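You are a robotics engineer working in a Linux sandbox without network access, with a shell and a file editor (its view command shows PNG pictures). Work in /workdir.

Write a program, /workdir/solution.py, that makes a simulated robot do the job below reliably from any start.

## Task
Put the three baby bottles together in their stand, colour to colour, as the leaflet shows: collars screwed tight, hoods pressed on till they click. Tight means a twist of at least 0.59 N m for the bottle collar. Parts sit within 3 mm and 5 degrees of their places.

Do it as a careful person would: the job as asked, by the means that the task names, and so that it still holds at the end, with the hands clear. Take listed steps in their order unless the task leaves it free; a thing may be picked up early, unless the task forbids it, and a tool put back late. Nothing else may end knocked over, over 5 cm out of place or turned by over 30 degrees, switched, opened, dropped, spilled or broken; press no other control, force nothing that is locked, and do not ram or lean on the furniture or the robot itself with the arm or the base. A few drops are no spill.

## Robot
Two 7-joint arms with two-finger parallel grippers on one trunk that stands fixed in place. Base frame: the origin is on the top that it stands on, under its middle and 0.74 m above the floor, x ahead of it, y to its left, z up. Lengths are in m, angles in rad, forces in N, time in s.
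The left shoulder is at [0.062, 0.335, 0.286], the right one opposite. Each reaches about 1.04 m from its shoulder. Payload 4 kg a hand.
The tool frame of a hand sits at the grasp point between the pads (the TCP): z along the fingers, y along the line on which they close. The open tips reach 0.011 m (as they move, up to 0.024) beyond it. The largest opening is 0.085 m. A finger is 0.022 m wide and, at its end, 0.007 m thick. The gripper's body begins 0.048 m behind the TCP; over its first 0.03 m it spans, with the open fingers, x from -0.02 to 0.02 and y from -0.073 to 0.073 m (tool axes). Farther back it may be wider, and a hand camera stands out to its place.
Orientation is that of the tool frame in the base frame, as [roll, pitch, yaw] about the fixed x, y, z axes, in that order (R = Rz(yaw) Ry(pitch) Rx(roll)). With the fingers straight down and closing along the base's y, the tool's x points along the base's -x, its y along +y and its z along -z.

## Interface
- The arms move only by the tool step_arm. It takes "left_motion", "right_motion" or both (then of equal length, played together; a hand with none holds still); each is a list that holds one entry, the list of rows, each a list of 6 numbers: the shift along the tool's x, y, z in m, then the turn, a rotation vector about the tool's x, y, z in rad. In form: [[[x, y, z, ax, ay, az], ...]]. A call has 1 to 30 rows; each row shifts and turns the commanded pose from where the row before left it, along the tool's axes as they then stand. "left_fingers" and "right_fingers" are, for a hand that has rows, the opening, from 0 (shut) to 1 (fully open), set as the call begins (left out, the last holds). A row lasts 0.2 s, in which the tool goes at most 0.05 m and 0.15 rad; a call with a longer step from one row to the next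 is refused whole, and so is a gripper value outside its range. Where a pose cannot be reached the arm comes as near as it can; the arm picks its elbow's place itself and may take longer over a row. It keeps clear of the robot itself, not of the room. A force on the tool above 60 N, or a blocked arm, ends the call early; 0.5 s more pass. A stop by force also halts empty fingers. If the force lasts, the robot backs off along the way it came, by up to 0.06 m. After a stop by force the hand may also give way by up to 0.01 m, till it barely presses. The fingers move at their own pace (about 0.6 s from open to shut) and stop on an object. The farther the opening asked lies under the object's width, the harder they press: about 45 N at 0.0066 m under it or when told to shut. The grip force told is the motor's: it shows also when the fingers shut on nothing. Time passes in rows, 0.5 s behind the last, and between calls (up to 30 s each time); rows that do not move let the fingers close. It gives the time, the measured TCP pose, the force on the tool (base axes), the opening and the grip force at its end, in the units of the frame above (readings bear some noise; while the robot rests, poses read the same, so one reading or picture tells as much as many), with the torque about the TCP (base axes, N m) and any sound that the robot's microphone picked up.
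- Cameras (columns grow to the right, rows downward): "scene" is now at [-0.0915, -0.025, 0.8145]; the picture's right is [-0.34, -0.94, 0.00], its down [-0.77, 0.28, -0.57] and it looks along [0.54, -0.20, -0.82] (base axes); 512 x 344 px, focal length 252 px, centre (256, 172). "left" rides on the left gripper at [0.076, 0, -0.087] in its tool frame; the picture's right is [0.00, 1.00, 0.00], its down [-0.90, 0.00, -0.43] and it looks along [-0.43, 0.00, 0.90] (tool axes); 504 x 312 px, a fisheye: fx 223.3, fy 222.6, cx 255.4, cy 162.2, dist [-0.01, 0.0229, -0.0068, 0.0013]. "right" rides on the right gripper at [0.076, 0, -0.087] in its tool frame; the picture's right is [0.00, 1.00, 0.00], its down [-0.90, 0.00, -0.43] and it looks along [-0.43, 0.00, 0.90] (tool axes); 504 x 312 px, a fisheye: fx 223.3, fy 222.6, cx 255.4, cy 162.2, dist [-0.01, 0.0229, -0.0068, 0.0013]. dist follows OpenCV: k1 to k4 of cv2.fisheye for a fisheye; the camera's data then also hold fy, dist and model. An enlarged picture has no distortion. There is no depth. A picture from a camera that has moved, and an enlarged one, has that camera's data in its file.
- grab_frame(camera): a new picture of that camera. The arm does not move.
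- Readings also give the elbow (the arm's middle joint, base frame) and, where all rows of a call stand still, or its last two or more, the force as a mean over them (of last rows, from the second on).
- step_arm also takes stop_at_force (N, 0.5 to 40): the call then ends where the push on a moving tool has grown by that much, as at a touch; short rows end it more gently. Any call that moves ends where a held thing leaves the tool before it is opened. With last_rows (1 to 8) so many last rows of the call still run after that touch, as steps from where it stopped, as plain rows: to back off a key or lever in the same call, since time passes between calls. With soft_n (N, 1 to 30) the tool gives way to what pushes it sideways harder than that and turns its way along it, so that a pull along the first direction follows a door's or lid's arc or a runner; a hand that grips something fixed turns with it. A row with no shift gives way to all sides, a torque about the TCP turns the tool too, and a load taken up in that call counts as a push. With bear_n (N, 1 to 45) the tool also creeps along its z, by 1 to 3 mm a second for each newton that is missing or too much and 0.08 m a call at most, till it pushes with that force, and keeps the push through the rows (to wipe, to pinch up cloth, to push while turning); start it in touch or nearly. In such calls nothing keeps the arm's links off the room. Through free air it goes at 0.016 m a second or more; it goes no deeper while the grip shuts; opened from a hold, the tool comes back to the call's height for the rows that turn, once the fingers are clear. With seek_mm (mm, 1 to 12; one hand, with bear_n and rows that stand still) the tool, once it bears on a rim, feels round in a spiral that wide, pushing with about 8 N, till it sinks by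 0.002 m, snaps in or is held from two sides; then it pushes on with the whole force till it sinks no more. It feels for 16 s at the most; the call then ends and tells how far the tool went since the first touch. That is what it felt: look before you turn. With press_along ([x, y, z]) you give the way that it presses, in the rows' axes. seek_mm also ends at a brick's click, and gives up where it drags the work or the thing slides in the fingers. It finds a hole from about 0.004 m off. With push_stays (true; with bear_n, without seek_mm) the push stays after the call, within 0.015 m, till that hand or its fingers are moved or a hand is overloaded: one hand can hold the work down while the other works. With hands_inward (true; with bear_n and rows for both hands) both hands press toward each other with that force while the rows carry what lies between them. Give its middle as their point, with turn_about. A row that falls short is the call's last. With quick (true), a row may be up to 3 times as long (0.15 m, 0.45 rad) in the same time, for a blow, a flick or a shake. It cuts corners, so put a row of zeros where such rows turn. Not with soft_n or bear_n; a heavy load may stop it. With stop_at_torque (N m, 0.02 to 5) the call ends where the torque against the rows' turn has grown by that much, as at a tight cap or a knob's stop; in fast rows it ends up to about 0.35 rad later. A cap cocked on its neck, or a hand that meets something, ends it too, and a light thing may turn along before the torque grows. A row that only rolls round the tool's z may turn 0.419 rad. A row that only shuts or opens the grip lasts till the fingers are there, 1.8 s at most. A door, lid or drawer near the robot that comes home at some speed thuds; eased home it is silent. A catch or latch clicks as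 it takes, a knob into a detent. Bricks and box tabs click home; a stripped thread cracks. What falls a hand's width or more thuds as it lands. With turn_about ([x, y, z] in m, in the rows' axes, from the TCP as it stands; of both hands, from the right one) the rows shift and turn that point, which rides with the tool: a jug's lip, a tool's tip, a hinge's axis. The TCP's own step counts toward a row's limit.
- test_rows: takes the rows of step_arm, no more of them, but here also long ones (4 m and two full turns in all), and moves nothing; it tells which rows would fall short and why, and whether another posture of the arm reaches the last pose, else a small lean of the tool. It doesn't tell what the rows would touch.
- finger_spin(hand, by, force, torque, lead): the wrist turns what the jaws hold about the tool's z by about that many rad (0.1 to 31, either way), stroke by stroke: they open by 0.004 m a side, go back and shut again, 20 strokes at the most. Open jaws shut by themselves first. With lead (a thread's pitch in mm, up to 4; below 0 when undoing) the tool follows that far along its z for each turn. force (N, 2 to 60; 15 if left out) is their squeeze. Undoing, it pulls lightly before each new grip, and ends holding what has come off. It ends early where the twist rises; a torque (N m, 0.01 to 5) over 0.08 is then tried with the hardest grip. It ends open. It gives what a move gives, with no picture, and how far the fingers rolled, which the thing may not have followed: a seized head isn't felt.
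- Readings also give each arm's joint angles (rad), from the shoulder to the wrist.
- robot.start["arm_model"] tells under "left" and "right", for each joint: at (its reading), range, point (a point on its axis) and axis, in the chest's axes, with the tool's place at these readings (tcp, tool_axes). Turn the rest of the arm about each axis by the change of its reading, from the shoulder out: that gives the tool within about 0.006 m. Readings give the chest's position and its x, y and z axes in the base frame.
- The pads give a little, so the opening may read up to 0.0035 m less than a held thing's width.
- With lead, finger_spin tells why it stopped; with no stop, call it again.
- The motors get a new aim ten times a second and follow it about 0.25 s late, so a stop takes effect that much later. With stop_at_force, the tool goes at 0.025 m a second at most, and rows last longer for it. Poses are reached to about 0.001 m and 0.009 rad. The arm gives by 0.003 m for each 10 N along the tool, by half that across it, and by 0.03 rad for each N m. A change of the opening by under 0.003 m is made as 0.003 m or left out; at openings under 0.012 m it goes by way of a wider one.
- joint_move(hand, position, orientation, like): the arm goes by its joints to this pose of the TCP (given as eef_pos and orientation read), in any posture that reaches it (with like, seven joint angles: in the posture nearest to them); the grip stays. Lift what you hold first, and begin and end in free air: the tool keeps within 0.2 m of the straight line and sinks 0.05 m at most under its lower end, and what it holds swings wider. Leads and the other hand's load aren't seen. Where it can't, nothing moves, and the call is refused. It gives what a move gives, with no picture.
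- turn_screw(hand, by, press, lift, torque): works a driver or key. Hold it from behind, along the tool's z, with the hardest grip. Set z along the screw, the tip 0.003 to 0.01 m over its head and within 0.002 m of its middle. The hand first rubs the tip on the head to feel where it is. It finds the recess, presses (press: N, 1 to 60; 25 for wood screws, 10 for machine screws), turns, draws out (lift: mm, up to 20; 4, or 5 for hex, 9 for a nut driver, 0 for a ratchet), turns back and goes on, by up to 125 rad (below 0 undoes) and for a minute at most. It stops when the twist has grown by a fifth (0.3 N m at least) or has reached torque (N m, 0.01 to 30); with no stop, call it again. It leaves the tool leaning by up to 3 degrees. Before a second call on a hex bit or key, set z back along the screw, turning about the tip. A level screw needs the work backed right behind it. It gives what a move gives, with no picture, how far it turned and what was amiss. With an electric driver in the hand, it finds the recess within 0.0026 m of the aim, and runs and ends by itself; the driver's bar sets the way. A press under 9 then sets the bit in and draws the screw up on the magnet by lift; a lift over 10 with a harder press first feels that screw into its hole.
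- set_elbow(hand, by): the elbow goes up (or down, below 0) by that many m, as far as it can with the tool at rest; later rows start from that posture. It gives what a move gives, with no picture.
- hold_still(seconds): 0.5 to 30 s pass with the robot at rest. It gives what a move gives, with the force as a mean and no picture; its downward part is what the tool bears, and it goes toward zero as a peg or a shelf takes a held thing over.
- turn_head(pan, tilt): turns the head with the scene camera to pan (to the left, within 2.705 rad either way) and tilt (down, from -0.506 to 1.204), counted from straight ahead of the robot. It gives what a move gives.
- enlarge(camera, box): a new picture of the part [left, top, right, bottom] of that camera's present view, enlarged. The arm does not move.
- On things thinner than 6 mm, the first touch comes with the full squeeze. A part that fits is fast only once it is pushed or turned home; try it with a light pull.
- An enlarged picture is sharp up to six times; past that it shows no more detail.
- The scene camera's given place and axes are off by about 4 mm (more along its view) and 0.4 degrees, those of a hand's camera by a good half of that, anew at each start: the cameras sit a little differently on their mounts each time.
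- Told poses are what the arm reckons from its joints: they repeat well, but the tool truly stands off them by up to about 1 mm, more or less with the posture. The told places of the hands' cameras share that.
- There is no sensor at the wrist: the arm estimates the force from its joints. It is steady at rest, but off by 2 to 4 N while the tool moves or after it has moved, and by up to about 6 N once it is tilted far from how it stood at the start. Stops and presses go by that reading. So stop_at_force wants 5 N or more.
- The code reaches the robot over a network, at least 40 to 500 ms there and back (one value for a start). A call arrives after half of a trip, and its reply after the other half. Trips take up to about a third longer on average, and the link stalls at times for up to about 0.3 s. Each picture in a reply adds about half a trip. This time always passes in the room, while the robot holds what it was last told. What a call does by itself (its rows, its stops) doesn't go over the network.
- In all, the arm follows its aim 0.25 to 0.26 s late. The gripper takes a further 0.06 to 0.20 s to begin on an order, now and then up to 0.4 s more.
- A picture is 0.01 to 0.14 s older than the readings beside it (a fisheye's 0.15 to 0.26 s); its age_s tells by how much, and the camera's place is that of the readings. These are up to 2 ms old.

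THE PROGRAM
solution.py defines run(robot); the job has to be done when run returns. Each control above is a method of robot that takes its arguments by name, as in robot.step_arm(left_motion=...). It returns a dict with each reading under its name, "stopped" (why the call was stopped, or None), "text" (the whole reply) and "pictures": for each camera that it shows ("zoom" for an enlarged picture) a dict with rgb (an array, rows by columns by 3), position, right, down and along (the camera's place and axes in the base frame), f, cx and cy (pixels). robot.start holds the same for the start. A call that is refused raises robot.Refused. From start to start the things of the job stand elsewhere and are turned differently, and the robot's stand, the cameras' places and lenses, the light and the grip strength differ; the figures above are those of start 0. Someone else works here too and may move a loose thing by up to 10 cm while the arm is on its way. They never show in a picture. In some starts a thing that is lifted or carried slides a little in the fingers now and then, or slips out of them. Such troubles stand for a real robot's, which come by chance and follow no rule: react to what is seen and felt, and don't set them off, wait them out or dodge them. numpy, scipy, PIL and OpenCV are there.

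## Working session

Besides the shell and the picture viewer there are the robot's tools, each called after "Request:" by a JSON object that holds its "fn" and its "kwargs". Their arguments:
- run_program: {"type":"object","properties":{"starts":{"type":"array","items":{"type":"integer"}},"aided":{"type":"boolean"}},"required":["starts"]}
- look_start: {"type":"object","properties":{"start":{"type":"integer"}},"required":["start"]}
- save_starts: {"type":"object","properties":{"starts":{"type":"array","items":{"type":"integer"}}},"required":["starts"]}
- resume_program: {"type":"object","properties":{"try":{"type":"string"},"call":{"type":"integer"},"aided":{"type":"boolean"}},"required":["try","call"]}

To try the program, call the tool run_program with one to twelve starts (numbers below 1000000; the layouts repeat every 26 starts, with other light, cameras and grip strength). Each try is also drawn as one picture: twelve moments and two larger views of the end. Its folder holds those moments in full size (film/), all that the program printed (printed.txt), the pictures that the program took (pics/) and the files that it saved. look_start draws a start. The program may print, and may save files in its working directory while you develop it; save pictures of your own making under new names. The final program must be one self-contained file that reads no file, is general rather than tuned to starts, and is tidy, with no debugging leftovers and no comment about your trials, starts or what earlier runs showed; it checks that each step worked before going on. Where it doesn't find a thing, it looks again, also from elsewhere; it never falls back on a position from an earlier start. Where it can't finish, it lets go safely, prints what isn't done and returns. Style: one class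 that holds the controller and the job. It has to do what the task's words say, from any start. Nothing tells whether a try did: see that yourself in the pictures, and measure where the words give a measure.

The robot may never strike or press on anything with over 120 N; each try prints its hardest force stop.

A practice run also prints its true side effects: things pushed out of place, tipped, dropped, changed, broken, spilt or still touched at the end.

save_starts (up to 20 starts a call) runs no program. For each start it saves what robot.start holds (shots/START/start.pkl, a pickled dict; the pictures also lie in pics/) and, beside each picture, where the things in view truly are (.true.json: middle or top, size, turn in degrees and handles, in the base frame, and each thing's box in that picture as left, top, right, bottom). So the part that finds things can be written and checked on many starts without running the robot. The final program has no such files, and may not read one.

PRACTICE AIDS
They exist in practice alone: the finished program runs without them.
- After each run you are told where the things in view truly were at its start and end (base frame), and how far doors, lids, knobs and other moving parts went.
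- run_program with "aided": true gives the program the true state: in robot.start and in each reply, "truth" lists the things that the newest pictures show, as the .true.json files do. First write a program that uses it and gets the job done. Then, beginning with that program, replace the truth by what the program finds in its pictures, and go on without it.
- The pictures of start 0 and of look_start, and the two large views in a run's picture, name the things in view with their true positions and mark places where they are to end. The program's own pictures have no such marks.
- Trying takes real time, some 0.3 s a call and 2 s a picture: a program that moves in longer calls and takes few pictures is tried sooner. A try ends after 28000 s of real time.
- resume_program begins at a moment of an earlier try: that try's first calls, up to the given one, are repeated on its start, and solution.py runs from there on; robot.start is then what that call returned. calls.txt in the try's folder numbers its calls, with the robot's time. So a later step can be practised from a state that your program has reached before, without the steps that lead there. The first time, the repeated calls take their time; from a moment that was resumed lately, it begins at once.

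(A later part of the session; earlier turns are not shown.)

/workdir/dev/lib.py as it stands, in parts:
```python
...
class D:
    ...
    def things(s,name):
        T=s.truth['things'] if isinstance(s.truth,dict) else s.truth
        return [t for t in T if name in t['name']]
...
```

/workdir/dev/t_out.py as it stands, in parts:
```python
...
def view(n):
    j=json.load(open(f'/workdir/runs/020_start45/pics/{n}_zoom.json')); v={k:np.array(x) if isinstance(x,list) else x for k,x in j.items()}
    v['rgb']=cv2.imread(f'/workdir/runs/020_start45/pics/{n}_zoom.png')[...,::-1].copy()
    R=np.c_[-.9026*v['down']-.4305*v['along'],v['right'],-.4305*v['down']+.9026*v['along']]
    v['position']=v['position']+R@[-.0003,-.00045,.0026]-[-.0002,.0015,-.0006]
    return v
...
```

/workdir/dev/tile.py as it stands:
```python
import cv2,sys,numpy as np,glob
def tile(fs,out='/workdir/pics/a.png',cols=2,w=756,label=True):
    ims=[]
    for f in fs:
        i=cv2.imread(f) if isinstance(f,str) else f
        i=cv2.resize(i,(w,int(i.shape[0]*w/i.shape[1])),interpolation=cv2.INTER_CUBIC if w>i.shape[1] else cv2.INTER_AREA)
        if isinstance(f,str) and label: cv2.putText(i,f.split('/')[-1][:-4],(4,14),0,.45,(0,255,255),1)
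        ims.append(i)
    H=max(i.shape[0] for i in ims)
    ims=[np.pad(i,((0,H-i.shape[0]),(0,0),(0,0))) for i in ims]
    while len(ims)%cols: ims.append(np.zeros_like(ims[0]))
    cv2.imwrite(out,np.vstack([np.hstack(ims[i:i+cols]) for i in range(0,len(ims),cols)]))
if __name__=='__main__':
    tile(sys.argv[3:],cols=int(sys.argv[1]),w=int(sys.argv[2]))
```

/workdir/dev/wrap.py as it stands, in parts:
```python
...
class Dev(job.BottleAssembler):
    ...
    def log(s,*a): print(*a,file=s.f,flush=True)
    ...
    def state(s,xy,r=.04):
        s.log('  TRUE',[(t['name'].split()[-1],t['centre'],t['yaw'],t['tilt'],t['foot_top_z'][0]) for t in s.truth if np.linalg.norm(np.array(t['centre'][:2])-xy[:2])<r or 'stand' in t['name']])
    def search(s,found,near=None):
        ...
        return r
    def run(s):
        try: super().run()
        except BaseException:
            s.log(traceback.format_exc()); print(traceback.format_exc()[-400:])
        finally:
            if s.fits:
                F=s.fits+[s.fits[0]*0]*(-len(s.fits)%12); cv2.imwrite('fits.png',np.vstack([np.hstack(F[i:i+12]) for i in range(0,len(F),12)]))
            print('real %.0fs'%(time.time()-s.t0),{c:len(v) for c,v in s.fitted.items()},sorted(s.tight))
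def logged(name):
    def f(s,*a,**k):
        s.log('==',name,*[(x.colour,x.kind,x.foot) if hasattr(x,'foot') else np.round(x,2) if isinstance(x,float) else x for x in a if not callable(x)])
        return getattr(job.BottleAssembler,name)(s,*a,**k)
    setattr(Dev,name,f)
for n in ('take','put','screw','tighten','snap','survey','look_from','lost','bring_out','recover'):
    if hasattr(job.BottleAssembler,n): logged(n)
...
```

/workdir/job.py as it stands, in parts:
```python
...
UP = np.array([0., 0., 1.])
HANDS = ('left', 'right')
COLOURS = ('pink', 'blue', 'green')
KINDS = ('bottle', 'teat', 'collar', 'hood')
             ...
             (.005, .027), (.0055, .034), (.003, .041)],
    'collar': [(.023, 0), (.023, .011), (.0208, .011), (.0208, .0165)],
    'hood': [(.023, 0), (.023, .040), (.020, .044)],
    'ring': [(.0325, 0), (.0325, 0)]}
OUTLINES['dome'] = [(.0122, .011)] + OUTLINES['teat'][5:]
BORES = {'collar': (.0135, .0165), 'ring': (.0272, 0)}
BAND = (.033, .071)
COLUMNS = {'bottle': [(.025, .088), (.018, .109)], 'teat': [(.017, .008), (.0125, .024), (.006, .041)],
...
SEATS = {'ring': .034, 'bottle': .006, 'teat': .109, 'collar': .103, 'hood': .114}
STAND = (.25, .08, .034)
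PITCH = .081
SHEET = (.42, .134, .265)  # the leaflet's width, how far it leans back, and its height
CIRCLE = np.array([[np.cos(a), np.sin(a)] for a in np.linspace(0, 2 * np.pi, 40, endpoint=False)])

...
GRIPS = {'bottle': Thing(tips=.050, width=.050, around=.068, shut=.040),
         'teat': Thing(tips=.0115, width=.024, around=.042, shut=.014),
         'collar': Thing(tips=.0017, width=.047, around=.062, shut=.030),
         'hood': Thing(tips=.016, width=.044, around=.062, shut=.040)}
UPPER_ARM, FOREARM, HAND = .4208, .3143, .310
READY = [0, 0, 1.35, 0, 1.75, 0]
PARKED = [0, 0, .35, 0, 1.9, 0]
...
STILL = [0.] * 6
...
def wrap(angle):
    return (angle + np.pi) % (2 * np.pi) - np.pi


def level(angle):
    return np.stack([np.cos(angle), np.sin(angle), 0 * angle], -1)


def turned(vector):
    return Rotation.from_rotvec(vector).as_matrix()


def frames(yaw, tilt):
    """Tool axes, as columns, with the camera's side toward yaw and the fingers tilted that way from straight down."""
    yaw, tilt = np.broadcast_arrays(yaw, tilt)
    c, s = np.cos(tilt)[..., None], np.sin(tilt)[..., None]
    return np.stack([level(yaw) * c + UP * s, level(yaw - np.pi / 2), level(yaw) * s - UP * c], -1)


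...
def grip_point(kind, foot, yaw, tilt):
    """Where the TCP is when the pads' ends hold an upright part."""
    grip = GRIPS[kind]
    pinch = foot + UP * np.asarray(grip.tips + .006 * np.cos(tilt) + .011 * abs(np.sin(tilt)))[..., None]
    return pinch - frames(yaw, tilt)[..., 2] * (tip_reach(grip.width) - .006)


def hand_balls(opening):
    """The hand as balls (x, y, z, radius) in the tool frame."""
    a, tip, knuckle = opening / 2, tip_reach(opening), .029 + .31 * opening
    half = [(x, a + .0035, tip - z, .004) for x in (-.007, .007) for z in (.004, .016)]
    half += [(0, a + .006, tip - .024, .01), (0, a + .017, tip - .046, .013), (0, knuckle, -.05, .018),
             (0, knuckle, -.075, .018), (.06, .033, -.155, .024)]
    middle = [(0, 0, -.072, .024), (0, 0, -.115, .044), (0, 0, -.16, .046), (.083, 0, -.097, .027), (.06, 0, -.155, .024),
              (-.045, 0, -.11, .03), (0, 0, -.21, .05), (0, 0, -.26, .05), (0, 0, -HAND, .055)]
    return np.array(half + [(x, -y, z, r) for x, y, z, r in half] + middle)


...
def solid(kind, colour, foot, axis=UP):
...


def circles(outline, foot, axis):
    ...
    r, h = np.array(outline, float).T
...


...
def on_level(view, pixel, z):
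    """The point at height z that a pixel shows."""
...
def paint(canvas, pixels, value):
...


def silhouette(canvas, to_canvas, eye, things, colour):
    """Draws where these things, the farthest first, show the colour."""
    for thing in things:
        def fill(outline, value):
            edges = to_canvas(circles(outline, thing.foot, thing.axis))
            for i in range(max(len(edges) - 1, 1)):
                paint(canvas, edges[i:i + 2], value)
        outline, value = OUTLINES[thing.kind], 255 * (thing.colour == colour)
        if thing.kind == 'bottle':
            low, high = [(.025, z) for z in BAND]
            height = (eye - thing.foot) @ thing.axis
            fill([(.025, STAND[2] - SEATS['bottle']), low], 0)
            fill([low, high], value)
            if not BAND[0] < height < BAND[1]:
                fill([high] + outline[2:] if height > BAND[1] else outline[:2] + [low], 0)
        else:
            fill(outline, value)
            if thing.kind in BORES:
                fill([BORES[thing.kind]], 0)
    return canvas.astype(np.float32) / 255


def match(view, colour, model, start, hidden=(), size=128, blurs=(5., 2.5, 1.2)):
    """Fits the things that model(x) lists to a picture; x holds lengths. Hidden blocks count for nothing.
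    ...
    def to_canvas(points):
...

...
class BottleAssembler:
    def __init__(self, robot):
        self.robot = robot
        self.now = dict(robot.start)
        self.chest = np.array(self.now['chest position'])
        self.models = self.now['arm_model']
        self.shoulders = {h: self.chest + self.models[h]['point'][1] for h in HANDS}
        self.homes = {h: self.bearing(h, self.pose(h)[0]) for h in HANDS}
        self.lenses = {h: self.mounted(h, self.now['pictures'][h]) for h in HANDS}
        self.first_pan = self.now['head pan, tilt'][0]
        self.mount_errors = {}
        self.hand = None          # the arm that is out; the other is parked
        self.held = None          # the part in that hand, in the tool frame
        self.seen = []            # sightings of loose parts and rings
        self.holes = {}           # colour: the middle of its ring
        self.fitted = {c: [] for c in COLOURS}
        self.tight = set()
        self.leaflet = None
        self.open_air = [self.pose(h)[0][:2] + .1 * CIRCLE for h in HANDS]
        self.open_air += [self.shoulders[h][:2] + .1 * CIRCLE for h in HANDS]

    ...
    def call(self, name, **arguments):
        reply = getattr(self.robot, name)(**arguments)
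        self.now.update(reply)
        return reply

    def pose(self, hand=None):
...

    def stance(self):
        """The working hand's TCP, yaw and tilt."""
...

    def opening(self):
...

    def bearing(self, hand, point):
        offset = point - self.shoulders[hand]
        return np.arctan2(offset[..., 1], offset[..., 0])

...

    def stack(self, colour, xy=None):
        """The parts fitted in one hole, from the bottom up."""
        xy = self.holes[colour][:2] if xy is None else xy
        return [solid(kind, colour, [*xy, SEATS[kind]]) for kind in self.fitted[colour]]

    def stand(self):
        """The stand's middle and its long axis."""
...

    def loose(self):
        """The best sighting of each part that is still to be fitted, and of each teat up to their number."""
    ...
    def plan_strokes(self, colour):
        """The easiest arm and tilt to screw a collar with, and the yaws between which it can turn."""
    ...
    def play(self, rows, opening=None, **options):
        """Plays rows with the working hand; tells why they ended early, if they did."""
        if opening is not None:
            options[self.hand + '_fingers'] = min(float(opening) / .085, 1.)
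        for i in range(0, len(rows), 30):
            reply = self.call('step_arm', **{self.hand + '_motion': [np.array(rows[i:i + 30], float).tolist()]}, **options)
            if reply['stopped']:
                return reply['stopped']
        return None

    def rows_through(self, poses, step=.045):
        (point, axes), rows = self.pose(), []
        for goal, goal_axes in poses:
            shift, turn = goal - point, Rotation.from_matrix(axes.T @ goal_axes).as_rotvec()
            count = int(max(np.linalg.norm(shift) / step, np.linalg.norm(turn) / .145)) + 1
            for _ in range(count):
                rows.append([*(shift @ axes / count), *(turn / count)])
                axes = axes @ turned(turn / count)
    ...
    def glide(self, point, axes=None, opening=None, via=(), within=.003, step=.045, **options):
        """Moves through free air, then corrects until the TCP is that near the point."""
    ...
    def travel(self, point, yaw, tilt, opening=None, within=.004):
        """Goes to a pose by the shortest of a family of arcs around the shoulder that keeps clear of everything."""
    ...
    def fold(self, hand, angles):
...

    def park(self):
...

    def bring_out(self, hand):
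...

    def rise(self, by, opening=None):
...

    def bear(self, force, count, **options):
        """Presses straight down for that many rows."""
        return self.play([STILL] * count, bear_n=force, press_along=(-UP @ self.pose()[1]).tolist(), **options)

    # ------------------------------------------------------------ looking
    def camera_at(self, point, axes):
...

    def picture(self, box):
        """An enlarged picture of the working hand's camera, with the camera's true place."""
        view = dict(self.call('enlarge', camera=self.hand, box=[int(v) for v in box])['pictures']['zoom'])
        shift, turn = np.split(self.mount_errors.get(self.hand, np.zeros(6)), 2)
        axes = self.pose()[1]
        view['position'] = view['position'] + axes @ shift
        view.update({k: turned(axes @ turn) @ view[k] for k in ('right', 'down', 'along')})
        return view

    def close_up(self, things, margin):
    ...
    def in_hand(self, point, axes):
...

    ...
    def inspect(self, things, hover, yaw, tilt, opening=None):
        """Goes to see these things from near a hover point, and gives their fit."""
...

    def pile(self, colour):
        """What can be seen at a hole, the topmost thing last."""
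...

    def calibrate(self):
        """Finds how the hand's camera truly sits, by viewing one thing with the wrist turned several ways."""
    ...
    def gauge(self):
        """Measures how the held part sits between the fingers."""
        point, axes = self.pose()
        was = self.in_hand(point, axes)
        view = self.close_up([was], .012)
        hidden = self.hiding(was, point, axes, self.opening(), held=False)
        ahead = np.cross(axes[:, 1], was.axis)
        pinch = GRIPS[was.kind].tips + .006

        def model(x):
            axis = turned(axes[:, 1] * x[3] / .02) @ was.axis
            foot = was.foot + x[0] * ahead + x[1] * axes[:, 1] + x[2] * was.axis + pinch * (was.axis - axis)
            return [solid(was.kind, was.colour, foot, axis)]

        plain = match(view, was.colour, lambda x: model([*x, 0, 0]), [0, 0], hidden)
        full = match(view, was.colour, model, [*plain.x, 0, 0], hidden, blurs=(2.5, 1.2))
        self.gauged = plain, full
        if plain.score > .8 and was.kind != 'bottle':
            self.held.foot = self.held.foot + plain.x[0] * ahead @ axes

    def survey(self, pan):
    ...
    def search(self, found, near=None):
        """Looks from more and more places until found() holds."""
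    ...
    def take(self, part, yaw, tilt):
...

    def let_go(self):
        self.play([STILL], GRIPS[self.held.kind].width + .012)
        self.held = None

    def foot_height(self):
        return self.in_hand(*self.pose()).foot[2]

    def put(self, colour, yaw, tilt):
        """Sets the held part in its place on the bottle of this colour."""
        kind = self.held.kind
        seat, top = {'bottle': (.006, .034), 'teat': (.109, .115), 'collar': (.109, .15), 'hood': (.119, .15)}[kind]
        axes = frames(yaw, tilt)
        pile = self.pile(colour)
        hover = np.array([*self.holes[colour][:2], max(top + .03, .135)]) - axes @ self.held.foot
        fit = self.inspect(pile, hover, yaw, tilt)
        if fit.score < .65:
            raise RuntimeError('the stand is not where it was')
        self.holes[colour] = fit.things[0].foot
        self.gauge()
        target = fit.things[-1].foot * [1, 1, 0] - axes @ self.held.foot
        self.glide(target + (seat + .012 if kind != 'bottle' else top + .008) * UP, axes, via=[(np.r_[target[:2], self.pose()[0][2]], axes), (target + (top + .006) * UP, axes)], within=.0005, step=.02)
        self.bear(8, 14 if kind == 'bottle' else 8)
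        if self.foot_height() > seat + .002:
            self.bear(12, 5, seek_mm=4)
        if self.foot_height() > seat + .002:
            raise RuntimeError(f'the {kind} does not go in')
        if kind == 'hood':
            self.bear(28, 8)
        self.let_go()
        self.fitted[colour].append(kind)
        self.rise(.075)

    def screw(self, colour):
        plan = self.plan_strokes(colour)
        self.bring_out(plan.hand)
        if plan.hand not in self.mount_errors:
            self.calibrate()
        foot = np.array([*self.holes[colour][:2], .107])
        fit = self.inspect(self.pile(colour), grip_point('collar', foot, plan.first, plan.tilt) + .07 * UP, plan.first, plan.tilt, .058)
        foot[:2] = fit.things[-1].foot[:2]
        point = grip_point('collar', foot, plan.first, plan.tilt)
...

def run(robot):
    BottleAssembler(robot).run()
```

```bash
cd /workdir; cp job.py dev/job_v1.py; python3 - <<'E'
s=open('job.py').read()
def rep(a,b,n=1):
    global s
    assert s.count(a)>=1,a
    s=s.replace(a,b) if n==0 else s.replace(a,b,n)
rep("'collar': [(.023, 0), (.023, .011), (.0208, .011), (.0208, .0165)]","'collar': [(.0235, 0), (.0235, .011), (.0208, .011), (.0208, .0165)]")
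rep("'ring': [(.0325, 0), (.0325, 0)]","'ring': [(.0339, 0), (.0339, 0)]")
rep("BORES = {'collar': (.0135, .0165), 'ring': (.0272, 0)}","BORES = {'collar': [(.0135, .0165), (.019, 0)], 'ring': [(.0274, 0), (.05, 0)]}")
rep("BAND = (.033, .071)","BAND = (.036, .075)")
rep("STAND = (.25","RESTS = {**SEATS, 'collar': .109, 'hood': .119}  # before they are screwed down or pressed home\nSTAND = (.25")
rep("""         'hood': Thing(tips=.016, width=.044, around=.062, shut=.040)}""","""         'hood': Thing(tips=.016, width=.044, around=.062, shut=.040),
         'crown': Thing(tips=.044, width=0., around=0., shut=0.)}""")
rep("    for thing in things:\n        def fill","    for thing in sorted(things, key=lambda t: t.kind == 'dome'):\n        def fill")
rep("""                fill([BORES[thing.kind]], 0)
""","""                area, gap = cv2.intersectConvexConvex(*np.float32(to_canvas(circles(BORES[thing.kind], thing.foot, thing.axis))))
                if area > 0:
                    paint(canvas, gap, 0)
""")
rep("""        self.tight = set()
""","""        self.fast = set()         # (kind, colour) of the collars that are tight and the hoods that have clicked
        self.sunk = 0.            # how far below the tool a press has left the commanded pose
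        self.sounds = ''
""")
rep("""        self.now.update(reply)
        return reply""","""        self.now.update(reply)
        self.sounds += str(reply.get('heard') or '')
        return reply""")
rep("""    def stack(self, colour, xy=None):
        \"\"\"The parts fitted in one hole, from the bottom up.\"\"\"
        xy = self.holes[colour][:2] if xy is None else xy
        return [solid(kind, colour, [*xy, SEATS[kind]]) for kind in self.fitted[colour]]""","""    def stack(self, colour):
        \"\"\"The parts fitted in one hole, from the bottom up.\"\"\"
        return [solid(kind, colour, [*self.holes[colour][:2], (SEATS if (kind, colour) in self.fast else RESTS)[kind]])
                for kind in self.fitted[colour]]""")
rep("""            if reply['stopped']:
                return reply['stopped']
        return None

    def rows_through(self, poses, step=.045):
        (point, axes), rows = self.pose(), []
""","""            if reply['stopped']:
                self.sunk = 0.
                return reply['stopped']
        if 'bear_n' in options:
            self.sunk = .0004 * max(self.force()[2], 0)
        return None

    def rows_through(self, poses, step=.045):
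        (point, axes), rows = self.pose(), []
        point, self.sunk = point - self.sunk * UP, 0.
""")
rep("""    def bearing(self, hand, point):""","""    def force(self):
        return np.array(self.now[self.hand + '_wrist_force'])

    def twist(self, point, axis):
        \"\"\"The torque on the tool about an axis through a point.\"\"\"
        return (self.now[self.hand + '_ft_torque'] + np.cross(self.pose()[0] - point, self.force())) @ axis

    def bearing(self, hand, point):""")
rep("""    def bear(self, force, count, **options):
        \"\"\"Presses straight down for that many rows.\"\"\"
        return self.play([STILL] * count, bear_n=force, press_along=(-UP @ self.pose()[1]).tolist(), **options)
""","""    def lower(self, by):
        \"\"\"Goes straight down until something is touched, by that much at most.\"\"\"
        point, axes = self.pose()
        return self.play(self.rows_through([(point - by * UP, axes)], .01) + [STILL], stop_at_force=7)

    def bear(self, force, count, shift=0 * UP, turn=0 * UP, about=None, **options):
        \"\"\"Presses down while that many rows share a shift and a turn about a point, given in base axes.\"\"\"
        point, axes = self.pose()
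        rows = [[*(shift @ turned(turn * i / count) @ axes / count), *(turn @ axes / count)] for i in range(count)]
        if about is not None:
            options['turn_about'] = ((about - point) @ axes).tolist()
        return self.play(rows, bear_n=force, press_along=(-UP @ axes).tolist(), **options)
""")
rep("""        shift, turn = np.split(self.mount_errors.get(self.hand, np.zeros(6)), 2)
        axes = self.pose()[1]
        view['position'] = view['position'] + axes @ shift
        view.update({k: turned(axes @ turn) @ view[k] for k in ('right', 'down', 'along')})
        return view""","""        shift, turn = np.split(self.mount_errors.get(self.hand, np.zeros(6)), 2)
        point, axes = self.pose()
        camera = self.camera_at(point, axes)
        view.update({k: turned(axes @ turn) @ camera[k] for k in ('right', 'down', 'along')})
        view['position'] = camera['position'] + axes @ shift
        return view""")
rep("""        self.gauged = plain, full
        if plain.score > .8 and was.kind != 'bottle':
            self.held.foot = self.held.foot + plain.x[0] * ahead @ axes
""","""        slid = match(view, was.colour, lambda x: model([*x, 0]), [*plain.x, 0], hidden, blurs=(2.5, 1.2))
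        self.gauged = plain, slid, full
        if plain.score > .75:
            self.held.foot = (plain.things[0].foot - point) @ axes
""")
a=s.index("    def let_go(self):"); b=s.index("def run(robot):")
s=s[:a]+'''    def let_go(self):
        self.play([STILL], GRIPS[self.held.kind].width + .012)
        self.held = None

    def held_foot(self):
        if abs(self.opening() - GRIPS[self.held.kind].width) > .008:
            raise RuntimeError(f'the {self.held.kind} has slipped')
        return self.in_hand(*self.pose()).foot

    def align(self, spot):
        """Brings the held part right above a spot."""
        for _ in range(6):
            miss = (spot - self.held_foot()) * [1, 1, 0]
            if np.linalg.norm(miss) < .0005:
                break
            self.play([[*(miss @ self.pose()[1]), 0, 0, 0], STILL, STILL])

    def check_hole(self, colour, hover, yaw, tilt, opening=None):
        """Looks at a hole and gives the foot of the topmost thing in it."""
        fit = self.inspect(self.pile(colour), hover, yaw, tilt, opening)
        if fit.score < .6:
            raise RuntimeError(f'the {colour} place in the stand looks wrong')
        self.holes[colour] = np.r_[fit.things[0].foot[:2], SEATS['ring']]
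        return fit.things[-1].foot

    def put(self, colour, yaw, tilt):
        """Sets the held part in its place at the hole of this colour."""
        kind, axes = self.held.kind, frames(yaw, tilt)
        top, rim = {'bottle': (.034, .034), 'teat': (.115, .115), 'collar': (.15, .118), 'hood': (.15, .122)}[kind]
        hover = np.r_[self.holes[colour][:2], max(top + .03, .135)] - axes @ self.held.foot
        spot = self.check_hole(colour, hover, yaw, tilt) * [1, 1, 0]
        self.held_foot()
        self.gauge()
        over = spot - axes @ self.held.foot
        way = [(np.r_[over[:2], self.pose()[0][2]], axes), (over + (top + .008) * UP, axes)]
        self.glide(over + (rim + .006) * UP, axes, via=way, step=.02)
        for offset in [0 * UP, *(.0014 * level(np.array([0, 2, 4, 1, 3, 5]) * np.pi / 3))]:
            self.align(spot + offset)
            self.lower(self.held_foot()[2] - RESTS[kind] + .002)
            if self.held_foot()[2] < RESTS[kind] + .003:
                break
            self.rise(.005)
        else:
            raise RuntimeError(f'the {kind} does not go in')
        if kind == 'hood':
            self.press_home(colour, 26)
        self.let_go()
        self.fitted[colour].append(kind)
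        self.rise(.075)
        self.check_hole(colour, self.pose()[0], yaw, tilt)

    def press_home(self, colour, force):
        self.sounds = ''
        self.bear(force, 10)
        if 'snap' in self.sounds or 'click' in self.sounds:
            self.fast.add(('hood', colour))

    def snap(self, colour):
        """Presses on the top of a hood with the shut fingers until it clicks."""
        foot = self.stack(colour)[-1].foot
        plan = self.plan(solid('crown', colour, foot), foot)
        self.work_with(plan.hand)
        foot = self.check_hole(colour, grip_point('crown', foot, plan.take, plan.tilt) + .04 * UP, plan.take, plan.tilt, .06)
        point = grip_point('crown', foot, plan.take, plan.tilt)
        self.travel(point + .04 * UP, plan.take, plan.tilt, 0., within=.002)
        self.lower(.046)
        self.press_home(colour, 45)
        if self.pose()[0][2] < point[2] - .004:
            self.fast.add(('hood', colour))
        self.rise(.05)
        if ('hood', colour) not in self.fast:
            raise RuntimeError('the hood does not click')

    def regrip(self, foot, yaw, tilt):
        """Turns the open fingers around a collar on its bottle to this yaw, and shuts them."""
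        here, bearing = self.stance()[1], self.bearing(self.hand, foot)
        yaws = bearing + np.linspace(wrap(here - bearing), wrap(yaw - bearing), 12)[1:]
        poses = [(screw_point(foot, y, tilt), frames(y, tilt)) for y in yaws]
        self.glide(*poses[-1], via=poses[:-1], within=.0015)
        self.play([STILL] * 2, GRIPS['collar'].shut)
        if abs(self.opening() - GRIPS['collar'].width) > .003:
            raise RuntimeError('the fingers missed the collar')

    def run_down(self, foot, plan):
        """Turns a collar, pressing on it so that the bottle stays still, until it meets its seat."""
        span = plan.first - plan.last
        for _ in range(int(12 / span) + 1):
            self.regrip(foot, plan.first, plan.tilt)
            self.bear(24, 4)
            stopped = self.bear(24, int(span / .14) + 1, turn=-span * UP, about=foot, stop_at_torque=.22)
            self.play([STILL], .058)
            foot[2] = max(foot[2] - THREAD * ((plan.first - self.stance()[1] + .1) % (2 * np.pi)), SEATS['collar'])
            if stopped and foot[2] < SEATS['collar'] + .002:
                break

    def tighten(self, foot, plan, press):
        """Leans the bottle until it wedges in its hole and can't spin, and twists the collar; tells if it got tight."""
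        middle, line = self.stand()
        way = line if (middle - foot) @ line > 0 else -line
        yaw = min(np.linspace(plan.last + .55, plan.first, 20), key=lambda y: abs(level(y - .2) @ line))
        self.regrip(foot, yaw, plan.tilt)
        upright = self.pose()
        pivot, lean = np.r_[foot[:2], .02], np.radians(7) * np.cross(UP, way)
        axis = turned(lean) @ UP
        self.bear(press, 4)
        self.bear(press, 5, turn=lean, about=pivot)
        self.bear(press, 4, shift=.004 * way)
        centre = self.pose()[0] + self.pose()[1] @ ((foot - upright[0]) @ upright[1])
        stopped = self.bear(press, 17, shift=.002 * way, turn=-.5 * axis, about=centre, stop_at_torque=.8)
        tight = 'torque' in (stopped or '') or self.twist(centre, axis) > .9
        self.play([STILL], .056)
        self.glide(screw_point(foot, self.stance()[1], plan.tilt), frames(self.stance()[1], plan.tilt), within=.005)
        return tight

    def screw(self, colour):
        """Screws a collar tight."""
        plan = self.plan_strokes(colour)
        self.work_with(plan.hand)
        hover = screw_point(self.stack(colour)[-1].foot, plan.first, plan.tilt) + .075 * UP
        foot = self.check_hole(colour, hover, plan.first, plan.tilt, .058)
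        point = screw_point(foot, plan.first, plan.tilt)
        self.travel(point + .055 * UP, plan.first, plan.tilt)
        self.glide(point, frames(plan.first, plan.tilt), within=.002, stop_at_force=12)
        self.run_down(foot, plan)
        if any(self.tighten(foot, plan, press) for press in (25, 28, 28)):
            self.fast.add(('collar', colour))
        self.rise(.075)
        if ('collar', colour) not in self.fast:
            raise RuntimeError('the collar did not get tight')
        self.check_hole(colour, self.pose()[0], *self.stance()[1:])

    # ------------------------------------------------------------ the job

    def work_with(self, hand):
        self.bring_out(hand)
        if hand not in self.mount_errors:
            self.calibrate()

    def fit_next(self, kind):
        plans = [(self.plan(part, np.array([*self.holes[c][:2], SEATS[kind]])), c)
                 for part in self.loose() if part.kind == kind for c in COLOURS
                 if part.colour in (c, 'amber') and len(self.fitted[c]) == KINDS.index(kind)]
        plan, colour = min(plans, key=lambda p: p[0].cost)
        self.work_with(plan.hand)
        self.take(plan.part, plan.take, plan.tilt)
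        self.put(colour, plan.give, plan.tilt)

    def advance(self):
        """Does the next step of the leaflet; tells whether there was one."""
        for kind in KINDS:
            for colour in COLOURS:
                if kind in ('collar', 'hood') and kind in self.fitted[colour] and (kind, colour) not in self.fast:
                    (self.screw if kind == 'collar' else self.snap)(colour)
                    return True
            if any(kind not in parts for parts in self.fitted.values()):
                self.fit_next(kind)
                return True
        return False

    def run(self):
        for self.hand in HANDS:
            self.rise(.36 - self.pose()[0][2])
        for hand in HANDS:
            self.fold(hand, READY)
            self.fold(hand, PARKED)
        self.hand = None
        self.search(self.all_found)
        while self.advance():
            pass
        self.park()


'''+s[b:]
rep("def hand_balls(opening):",'''def screw_point(foot, yaw, tilt):
    """Where the TCP is when the pads cover the whole rim of a collar on its bottle."""
    return grip_point('collar', foot - UP * (.0047 + .011 * abs(np.sin(tilt))), yaw, tilt)


def hand_balls(opening):''')
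rep("PITCH = .081\n","PITCH = .081\nTHREAD = .0035 / (2 * np.pi)\n")
open('job.py','w').write(s)
w=open('dev/wrap.py').read()
w=w.replace("sorted(s.tight)","sorted(s.fast)").replace("('take','put','screw','tighten','snap',","('take','put','screw','snap','run_down',")
w=w.replace("    def run(s):","""    def tighten(s,foot,plan,press):
        s.log('== tighten',press,'tilt %.2f'%plan.tilt); r=super().tighten(foot,plan,press); s.log('  tight',r); return r
    def check_hole(s,colour,*a,**k):
        try: return super().check_hole(colour,*a,**k)
        finally: s.state(s.holes[colour],.02)
    def run(s):""")
w=w.replace("for x in a if not callable(x)])","for x in a if not callable(x) and not hasattr(x,'first')])")
w=w.replace("[(t['name'].split()[-1],t['centre'],t['yaw'],t['tilt'],t['foot_top_z'][0]) for","' '.join('%s%s y%s t%s z%s;'%(t['name'].split()[-1],t['centre'][:2],t['yaw'],t['tilt'],t['foot_top_z'][0]) for").replace("or 'stand' in t['name']])","or 'stand' in t['name']))")
open('dev/wrap.py','w').write(w)
E
cd dev; cat > t_out3.py <<'E'
from t_out import *
import job
np.set_printoptions(precision=2,suppress=True)
for n,c,xy in (('023','blue',(.209,-.070)),('031','blue',(.209,-.070)),('205','pink',(.391,-.554)),('250','green',(.384,-.219))):
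    v=view(n); 
    def model(x):
        job.BORES['collar']=[(x[0],.0165),(x[1],0)]; return [solid('collar',c,[x[2],x[3],0])]
    f=match(v,c,model,[.0135,.017,*xy],size=256); print(n,(f.x-[0,0,*xy])*1000,f.score)
for n,c,xy in (('168','blue',(.3777,-.344,.18)),('213','pink',(0,0,.18)),('259','green',(0,0,.18))):
    v=view(n); xy=on_level(v,(252,262),.19)
    def model(x):
        job.BORES['collar']=[(x[0],.0165),(x[1],0)]; return [solid('collar',c,[x[2],x[3],.18])]
    f=match(v,c,lambda x:model([.0135,.019,*x]),xy[:2]); f=match(v,c,model,[.0135,.019,*f.x],size=256); print(n,(f.x)*1000,f.score)
E
python3 t_out3.py
```

```text
023 [13.11 18.1   0.13  0.87] 0.9727838607529934
031 [13.25 17.    0.25 -0.22] 0.9664345216380373
205 [13.15 17.91 -0.97 -0.07] 0.9504857021577119
250 [13.08 14.8  -0.21 -0.89] 0.83067991421338
168 [  13.08   18.42  377.18 -343.65] 0.8942353372584807
213 [  13.11   18.19  328.91 -277.19] 0.904950370318775
259 [  12.25   18.32  446.1  -409.04] 0.8932491002008491
```

```bash
cd /workdir; sed -i "s/'collar': \[(.0135, .0165), (.019, 0)\]/'collar': [(.0131, .0165), (.0183, 0)]/" job.py; python3 -c "import job"; python3 -m pyflakes job.py 2>/dev/null
```

```text
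(no output)
```

Request:
{"fn": "run_program", "kwargs": {"starts": [45,46], "aided": true}}

```text
start 45: the program ran to its end; ended at 171 s after 108 calls; force stops 0; side effects: fb bottle green is still touched; picture: runs/021_start45/film.png
truly, at the start (base frame, m): bottle stand middle [0.396, -0.364, 0.017], turned -46.0 degrees; baby bottle middle [0.638, -0.427, 0.055], turned -91.0 degrees; bottle teat middle [0.236, -0.417, 0.021], turned -22.0 degrees; baby bottle middle [0.54, -0.359, 0.055], turned 96.0 degrees; bottle teat middle [0.346, -0.496, 0.021], turned 80.0 degrees; baby bottle middle [0.41, -0.685, 0.055], turned 25.0 degrees; bottle teat middle [0.541, -0.59, 0.021], turned -160.0 degrees; bottle collar middle [0.391, -0.554, 0.009], turned -138.0 degrees; bottle hood middle [0.132, -0.112, 0.022], turned 166.0 degrees; bottle collar middle [0.209, -0.07, 0.009], turned 18.0 degrees; bottle hood middle [0.216, -0.182, 0.022], turned -23.0 degrees; bottle collar middle [0.375, -0.226, 0.009], turned 142.0 degrees; bottle hood middle [0.085, -0.211, 0.022], turned -133.0 degrees; bottle leaflet middle [0.664, -0.239, 0.133], turned -44.0 degrees
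truly, at the end (base frame, m): bottle stand middle [0.395, -0.364, 0.017], turned -46.0 degrees; baby bottle middle [0.338, -0.305, 0.061], turned -73.0 degrees; bottle teat middle [0.236, -0.417, 0.021], turned -22.0 degrees; baby bottle middle [0.396, -0.364, 0.061], turned 94.0 degrees; bottle teat middle [0.346, -0.496, 0.021], turned 80.0 degrees; baby bottle middle [0.452, -0.424, 0.066], turned 61.0 degrees; bottle teat middle [0.541, -0.59, 0.021], turned -160.0 degrees; bottle collar middle [0.391, -0.554, 0.009], turned -138.0 degrees; bottle hood middle [0.132, -0.112, 0.022], turned 166.0 degrees; bottle collar middle [0.209, -0.07, 0.009], turned 18.0 degrees; bottle hood middle [0.216, -0.182, 0.022], turned -23.0 degrees; bottle collar middle [0.375, -0.226, 0.009], turned 142.0 degrees; bottle hood middle [0.085, -0.211, 0.022], turned -133.0 degrees; bottle leaflet middle [0.664, -0.239, 0.133], turned -44.0 degrees
line 1065, in fit_next
    self.put(colour, plan.give, plan.tilt)
    ~~~~~~~~^^^^^^^^^^^^^^^^^^^^^^^^^^^^^^
  File "/workdir/dev/wrap.py", line 69, in f
    return getattr(job.BottleAssembler,name)(s,*a,**k)
           ~~~~~~~~~~~~~~~~~~~~~~~~~~~~~~~~~^^^^^^^^^^
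  File "/workdir/job.py", line 963, in put
    raise RuntimeError(f'the {kind} does not go in')
RuntimeError: the bottle does not go in

real 137s {'pink': 1, 'blue': 1, 'green': 0} []

start 46: the program ran to its end; ended at 747 s after 383 calls; force stops 0; side effects: none; picture: runs/021_start46/film.png
truly, at the start (base frame, m): bottle stand middle [0.555, 0.436, 0.017], turned -132.0 degrees; baby bottle middle [0.668, 0.262, 0.055], turned 30.0 degrees; bottle teat middle [0.55, 0.08, 0.021], turned 149.0 degrees; baby bottle middle [0.62, 0.349, 0.055], turned -131.0 degrees; bottle teat middle [0.756, 0.39, 0.021], turned -113.0 degrees; baby bottle middle [0.72, 0.567, 0.055], turned -85.0 degrees; bottle teat middle [0.544, 0.274, 0.021], turned -57.0 degrees; bottle collar middle [0.471, 0.239, 0.009], turned 142.0 degrees; bottle hood middle [0.237, 0.357, 0.022], turned 177.0 degrees; bottle collar middle [0.343, 0.059, 0.009], turned 18.0 degrees; bottle hood middle [0.393, 0.14, 0.022], turned 58.0 degrees; bottle collar middle [0.359, 0.223, 0.009], turned 65.0 degrees; bottle hood middle [0.613, 0.142, 0.022], turned -26.0 degrees; bottle leaflet middle [0.392, 0.598, 0.133], turned 59.0 degrees
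truly, at the end (base frame, m): bottle stand middle [0.556, 0.437, 0.017], turned -131.0 degrees; baby bottle middle [0.61, 0.5, 0.061], turned 6.0 degrees; bottle teat middle [0.503, 0.375, 0.129], turned 155.0 degrees; baby bottle middle [0.556, 0.438, 0.061], turned -157.0 degrees; bottle teat middle [0.609, 0.5, 0.129], turned -146.0 degrees; baby bottle middle [0.502, 0.375, 0.061], turned -104.0 degrees; bottle teat middle [0.556, 0.438, 0.129], turned -61.0 degrees; bottle collar middle [0.61, 0.5, 0.111], turned -65.0 degrees; bottle hood middle [0.61, 0.5, 0.136], turned -94.0 degrees; bottle collar middle [0.556, 0.438, 0.111], turned -128.0 degrees; bottle hood middle [0.556, 0.438, 0.136], turned 100.0 degrees; bottle collar middle [0.502, 0.375, 0.111], turned -100.0 degrees; bottle hood middle [0.502, 0.375, 0.136], turned 3.0 degrees
real 782s {'pink': 4, 'blue': 4, 'green': 4} [('collar', 'blue'), ('collar', 'green'), ('collar', 'pink'), ('hood', 'blue'), ('hood', 'green'), ('hood', 'pink')]
```

```bash
cd /workdir; awk '/== put green/{f=1} f' runs/021_start45/log.txt | cut -c1-250 | head -24; grep -E "FIT|mount|TRUE" runs/021_start45/log.txt | cut -c1-170
```

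```text
== put green -0.21 0.0
  #79 134s stepr 10  p[ 0.4143 -0.4098  0.2048] yaw-0.21 tilt-0.005 F[ 0. -2.  0.] T[ 0.42  0.09 -0.02] w0.0491 g39  
  FIT19 locate green ring score 0.87 shown 1.00 x[ 452.5 -422.9] err[ 0.3 -0.6] true foot 0.0 tilt 0 est foot 0.0340 tilt 0.0
  TRUE stand[0.396, -0.364] y-46.0 t0 z0.0;
  FIT20 gauge green bottle score 0.87 shown 0.90 x[-2.7 -0.1] err[ 1.8 -0.2] true foot 0.129 tilt 0 est foot 0.1336 tilt 0.3
  FIT21 gauge green bottle score 0.91 shown 0.93 x[ 1.5 -0.2 -8.6] err[-2.3  0.7] true foot 0.129 tilt 0 est foot 0.1250 tilt 0.3
  FIT22 gauge green bottle score 0.93 shown 0.96 x[  5.1  -0.3 -17.7   1.1] err[-5.8  1.6] true foot 0.129 tilt 0 est foot 0.1160 tilt 2.9
  #82 138s stepr 10  p[ 0.4502 -0.4225  0.1123] yaw-0.21 tilt0.002 F[-1. -0.  1.] T[ 0.07 -0.01  0.12] w0.0491 g39  
  #83 140s stepr 5 {'stop_at_force': 7} p[ 0.4512 -0.4229  0.0832] yaw-0.21 tilt0.007 F[ 2. -1.  2.] T[ 0.3   0.09 -0.03] w0.0491 g39  ["stopped in row 4 (right hand): the force on the tool changed by as much as was asked; the commanded pose now lies
  #84 141s stepr 3  p[ 0.451  -0.4232  0.0882] yaw-0.21 tilt0.007 F[ 1. -1. -0.] T[ 0.24  0.12 -0.04] w0.0491 g39  
  #85 142s stepr 3  p[ 0.4508 -0.4224  0.0879] yaw-0.21 tilt0.010 F[ 2. -3. -0.] T[ 0.17 -0.03 -0.12] w0.0491 g39  
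  #86 144s stepr 3 {'stop_at_force': 7} p[ 0.4509 -0.4223  0.0829] yaw-0.21 tilt0.010 F[ 1. -2.  1.] T[0.21 0.09 0.1 ] w0.0491 g39  ["stopped in row 2 (right hand): the force on the tool changed by as much as was asked; the commanded pose now lies on
  #87 145s stepr 3  p[ 0.4503 -0.4223  0.0882] yaw-0.21 tilt0.007 F[ 1. -2. -0.] T[0.07 0.06 0.03] w0.0491 g39  
  #88 146s stepr 3  p[ 0.45   -0.4218  0.0885] yaw-0.21 tilt0.010 F[ 2. -3. -0.] T[0.06 0.03 0.12] w0.0491 g39  
  #89 147s stepr 3  p[ 0.4487 -0.4202  0.0884] yaw-0.21 tilt0.012 F[ 4. -3.  0.] T[0.17 0.07 0.03] w0.0491 g39  
  #90 148s stepr 3 {'stop_at_force': 7} p[ 0.4489 -0.4201  0.0829] yaw-0.21 tilt0.008 F[ 1. -4.  0.] T[ 0.15 -0.1   0.06] w0.0491 g39  ["stopped in row 2 (right hand): the force on the tool changed by as much as was asked; the commanded pose now lies
  #91 150s stepr 3  p[ 0.4478 -0.4197  0.0876] yaw-0.21 tilt0.008 F[ 1. -2. -2.] T[ 0.04 -0.05 -0.02] w0.0491 g38  
  #92 151s stepr 3  p[ 0.4485 -0.4219  0.0875] yaw-0.21 tilt0.000 F[-1.  2. -0.] T[ 0.14  0.2  -0.08] w0.0491 g39  
  #93 152s stepr 3  p[ 0.4488 -0.4232  0.0873] yaw-0.21 tilt0.000 F[-2.  3. -0.] T[ 0.14  0.12 -0.13] w0.0491 g39  
  #94 154s stepr 3  p[ 0.449  -0.4244  0.0877] yaw-0.21 tilt0.000 F[-1.  3. -1.] T[ 0.16  0.   -0.11] w0.0491 g39  
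  #95 155s stepr 3 {'stop_at_force': 7} p[ 0.449  -0.4247  0.083 ] yaw-0.21 tilt0.002 F[-1. -0.  0.] T[0.26 0.03 0.04] w0.0491 g38  ["stopped in row 3 (right hand): the force on the tool changed by as much as was asked; the commanded pose now lies on
  #96 156s stepr 3  p[ 0.4487 -0.4248  0.088 ] yaw-0.21 tilt0.002 F[-1. -0. -1.] T[ 0.14 -0.05 -0.09] w0.0491 g39  
  #97 157s stepr 3  p[ 0.4506 -0.4219  0.0879] yaw-0.21 tilt-0.000 F[-2. -3. -1.] T[-0.13 -0.02 -0.07] w0.0491 g38  
  #98 158s stepr 3  p[ 0.451  -0.4208  0.0878] yaw-0.21 tilt0.003 F[-1. -4. -1.] T[-0.13 -0.08 -0.09] w0.0491 g38  
  FIT0 locate green collar score 0.97 shown 1.00 x[ 373.2 -223.7] err[-1.8  2.3] true foot 0.0 tilt 0 est foot 0.0000 tilt 0.0
  FIT1 locate green collar score 0.97 shown 1.00 x[ 373.  -225.4] err[-2.   0.6] true foot 0.0 tilt 0 est foot 0.0000 tilt 0.0
  FIT2 locate green collar score 0.90 shown 1.00 x[ 373.8 -228.3] err[-1.2 -2.3] true foot 0.0 tilt 0 est foot 0.0000 tilt 0.0
  FIT3 locate green collar score 0.95 shown 1.00 x[ 375.4 -227.9] err[ 0.4 -1.9] true foot 0.0 tilt 0 est foot 0.0000 tilt 0.0
  FIT4 locate green collar score 0.91 shown 1.00 x[ 377.1 -224.7] err[2.1 1.3] true foot 0.0 tilt 0 est foot 0.0000 tilt 0.0
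  FIT5 locate green collar score 0.95 shown 1.00 x[ 375.9 -224.1] err[0.9 1.9] true foot 0.0 tilt 0 est foot 0.0000 tilt 0.0
  mount [-0.3458 -1.868   3.4728  0.93    0.2436  0.886 ] misfit [ 0.05  0.05  0.19 -0.15 -0.21 -0.02  0.03 -0.15 -0.09  0.2   0.02  0.07]
  FIT6 locate pink bottle score 0.95 shown 1.00 x[ 636.8 -427.2] err[-1.2 -0.2] true foot 0.0 tilt 0 est foot 0.0000 tilt 0.0
  FIT7 locate pink ring score 0.86 shown 1.00 x[ 338.1 -305.7] err[-1.6  0. ] true foot 0.0 tilt 0 est foot 0.0340 tilt 0.0
  TRUE stand[0.396, -0.364] y-46.0 t0 z0.0;
  FIT8 gauge pink bottle score 0.96 shown 0.89 x[ 0.1 -0. ] err[-1.5  0.3] true foot 0.133 tilt 1 est foot 0.1335 tilt 0.6
  FIT9 gauge pink bottle score 0.97 shown 0.89 x[ 1.1  0.  -1.9] err[-2.5  0.2] true foot 0.133 tilt 1 est foot 0.1316 tilt 0.6
  FIT10 gauge pink bottle score 0.97 shown 0.90 x[ 1.6  0.  -3.1  0.2] err[-3.   0.1] true foot 0.133 tilt 1 est foot 0.1304 tilt 0.6
  FIT11 locate pink bottle score 0.90 shown 1.00 x[ 338.8 -306.3  337.9 -305.8] err[-0.2 -0.3] true foot 0.006 tilt 0 est foot 0.0060 tilt 0.0
  TRUE stand[0.396, -0.364] y-46.0 t0 z0.0; bottle[0.339, -0.306] y-73.0 t0 z0.006;
  FIT12 locate blue bottle score 0.87 shown 1.00 x[ 538.4 -359. ] err[-1.6  0. ] true foot 0.0 tilt 0 est foot 0.0000 tilt 0.0
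  FIT13 locate blue ring score 0.83 shown 1.00 x[ 395.5 -364.2] err[-0.5 -0.2] true foot 0.0 tilt 0 est foot 0.0340 tilt 0.0
  TRUE stand[0.396, -0.364] y-46.0 t0 z0.0;
  FIT14 gauge blue bottle score 0.87 shown 0.89 x[0.4 0.5] err[-1.4 -0.5] true foot 0.134 tilt 0 est foot 0.1339 tilt 0.1
  FIT15 gauge blue bottle score 0.87 shown 0.90 x[ 2.2  0.5 -3.4] err[-3.2 -0.4] true foot 0.134 tilt 0 est foot 0.1305 tilt 0.1
  FIT16 gauge blue bottle score 0.88 shown 0.92 x[ 4.4  0.5 -9.1  0.8] err[-5.4 -0.3] true foot 0.134 tilt 0 est foot 0.1249 tilt 2.2
  FIT17 locate blue bottle score 0.75 shown 1.00 x[ 396.9 -364.8  394.8 -364.3] err[-0.1 -0.8] true foot 0.006 tilt 0 est foot 0.0060 tilt 0.0
  TRUE stand[0.396, -0.364] y-46.0 t0 z0.0; bottle[0.397, -0.364] y94.0 t0 z0.006;
  FIT18 locate green bottle score 0.92 shown 1.00 x[ 408.9 -684.2] err[-1.1  0.8] true foot 0.0 tilt 0 est foot 0.0000 tilt 0.0
  FIT19 locate green ring score 0.87 shown 1.00 x[ 452.5 -422.9] err[ 0.3 -0.6] true foot 0.0 tilt 0 est foot 0.0340 tilt 0.0
  TRUE stand[0.396, -0.364] y-46.0 t0 z0.0;
  FIT20 gauge green bottle score 0.87 shown 0.90 x[-2.7 -0.1] err[ 1.8 -0.2] true foot 0.129 tilt 0 est foot 0.1336 tilt 0.3
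  FIT21 gauge green bottle score 0.91 shown 0.93 x[ 1.5 -0.2 -8.6] err[-2.3  0.7] true foot 0.129 tilt 0 est foot 0.1250 tilt 0.3
  FIT22 gauge green bottle score 0.93 shown 0.96 x[  5.1  -0.3 -17.7   1.1] err[-5.8  1.6] true foot 0.129 tilt 0 est foot 0.1160 tilt 2.9
```

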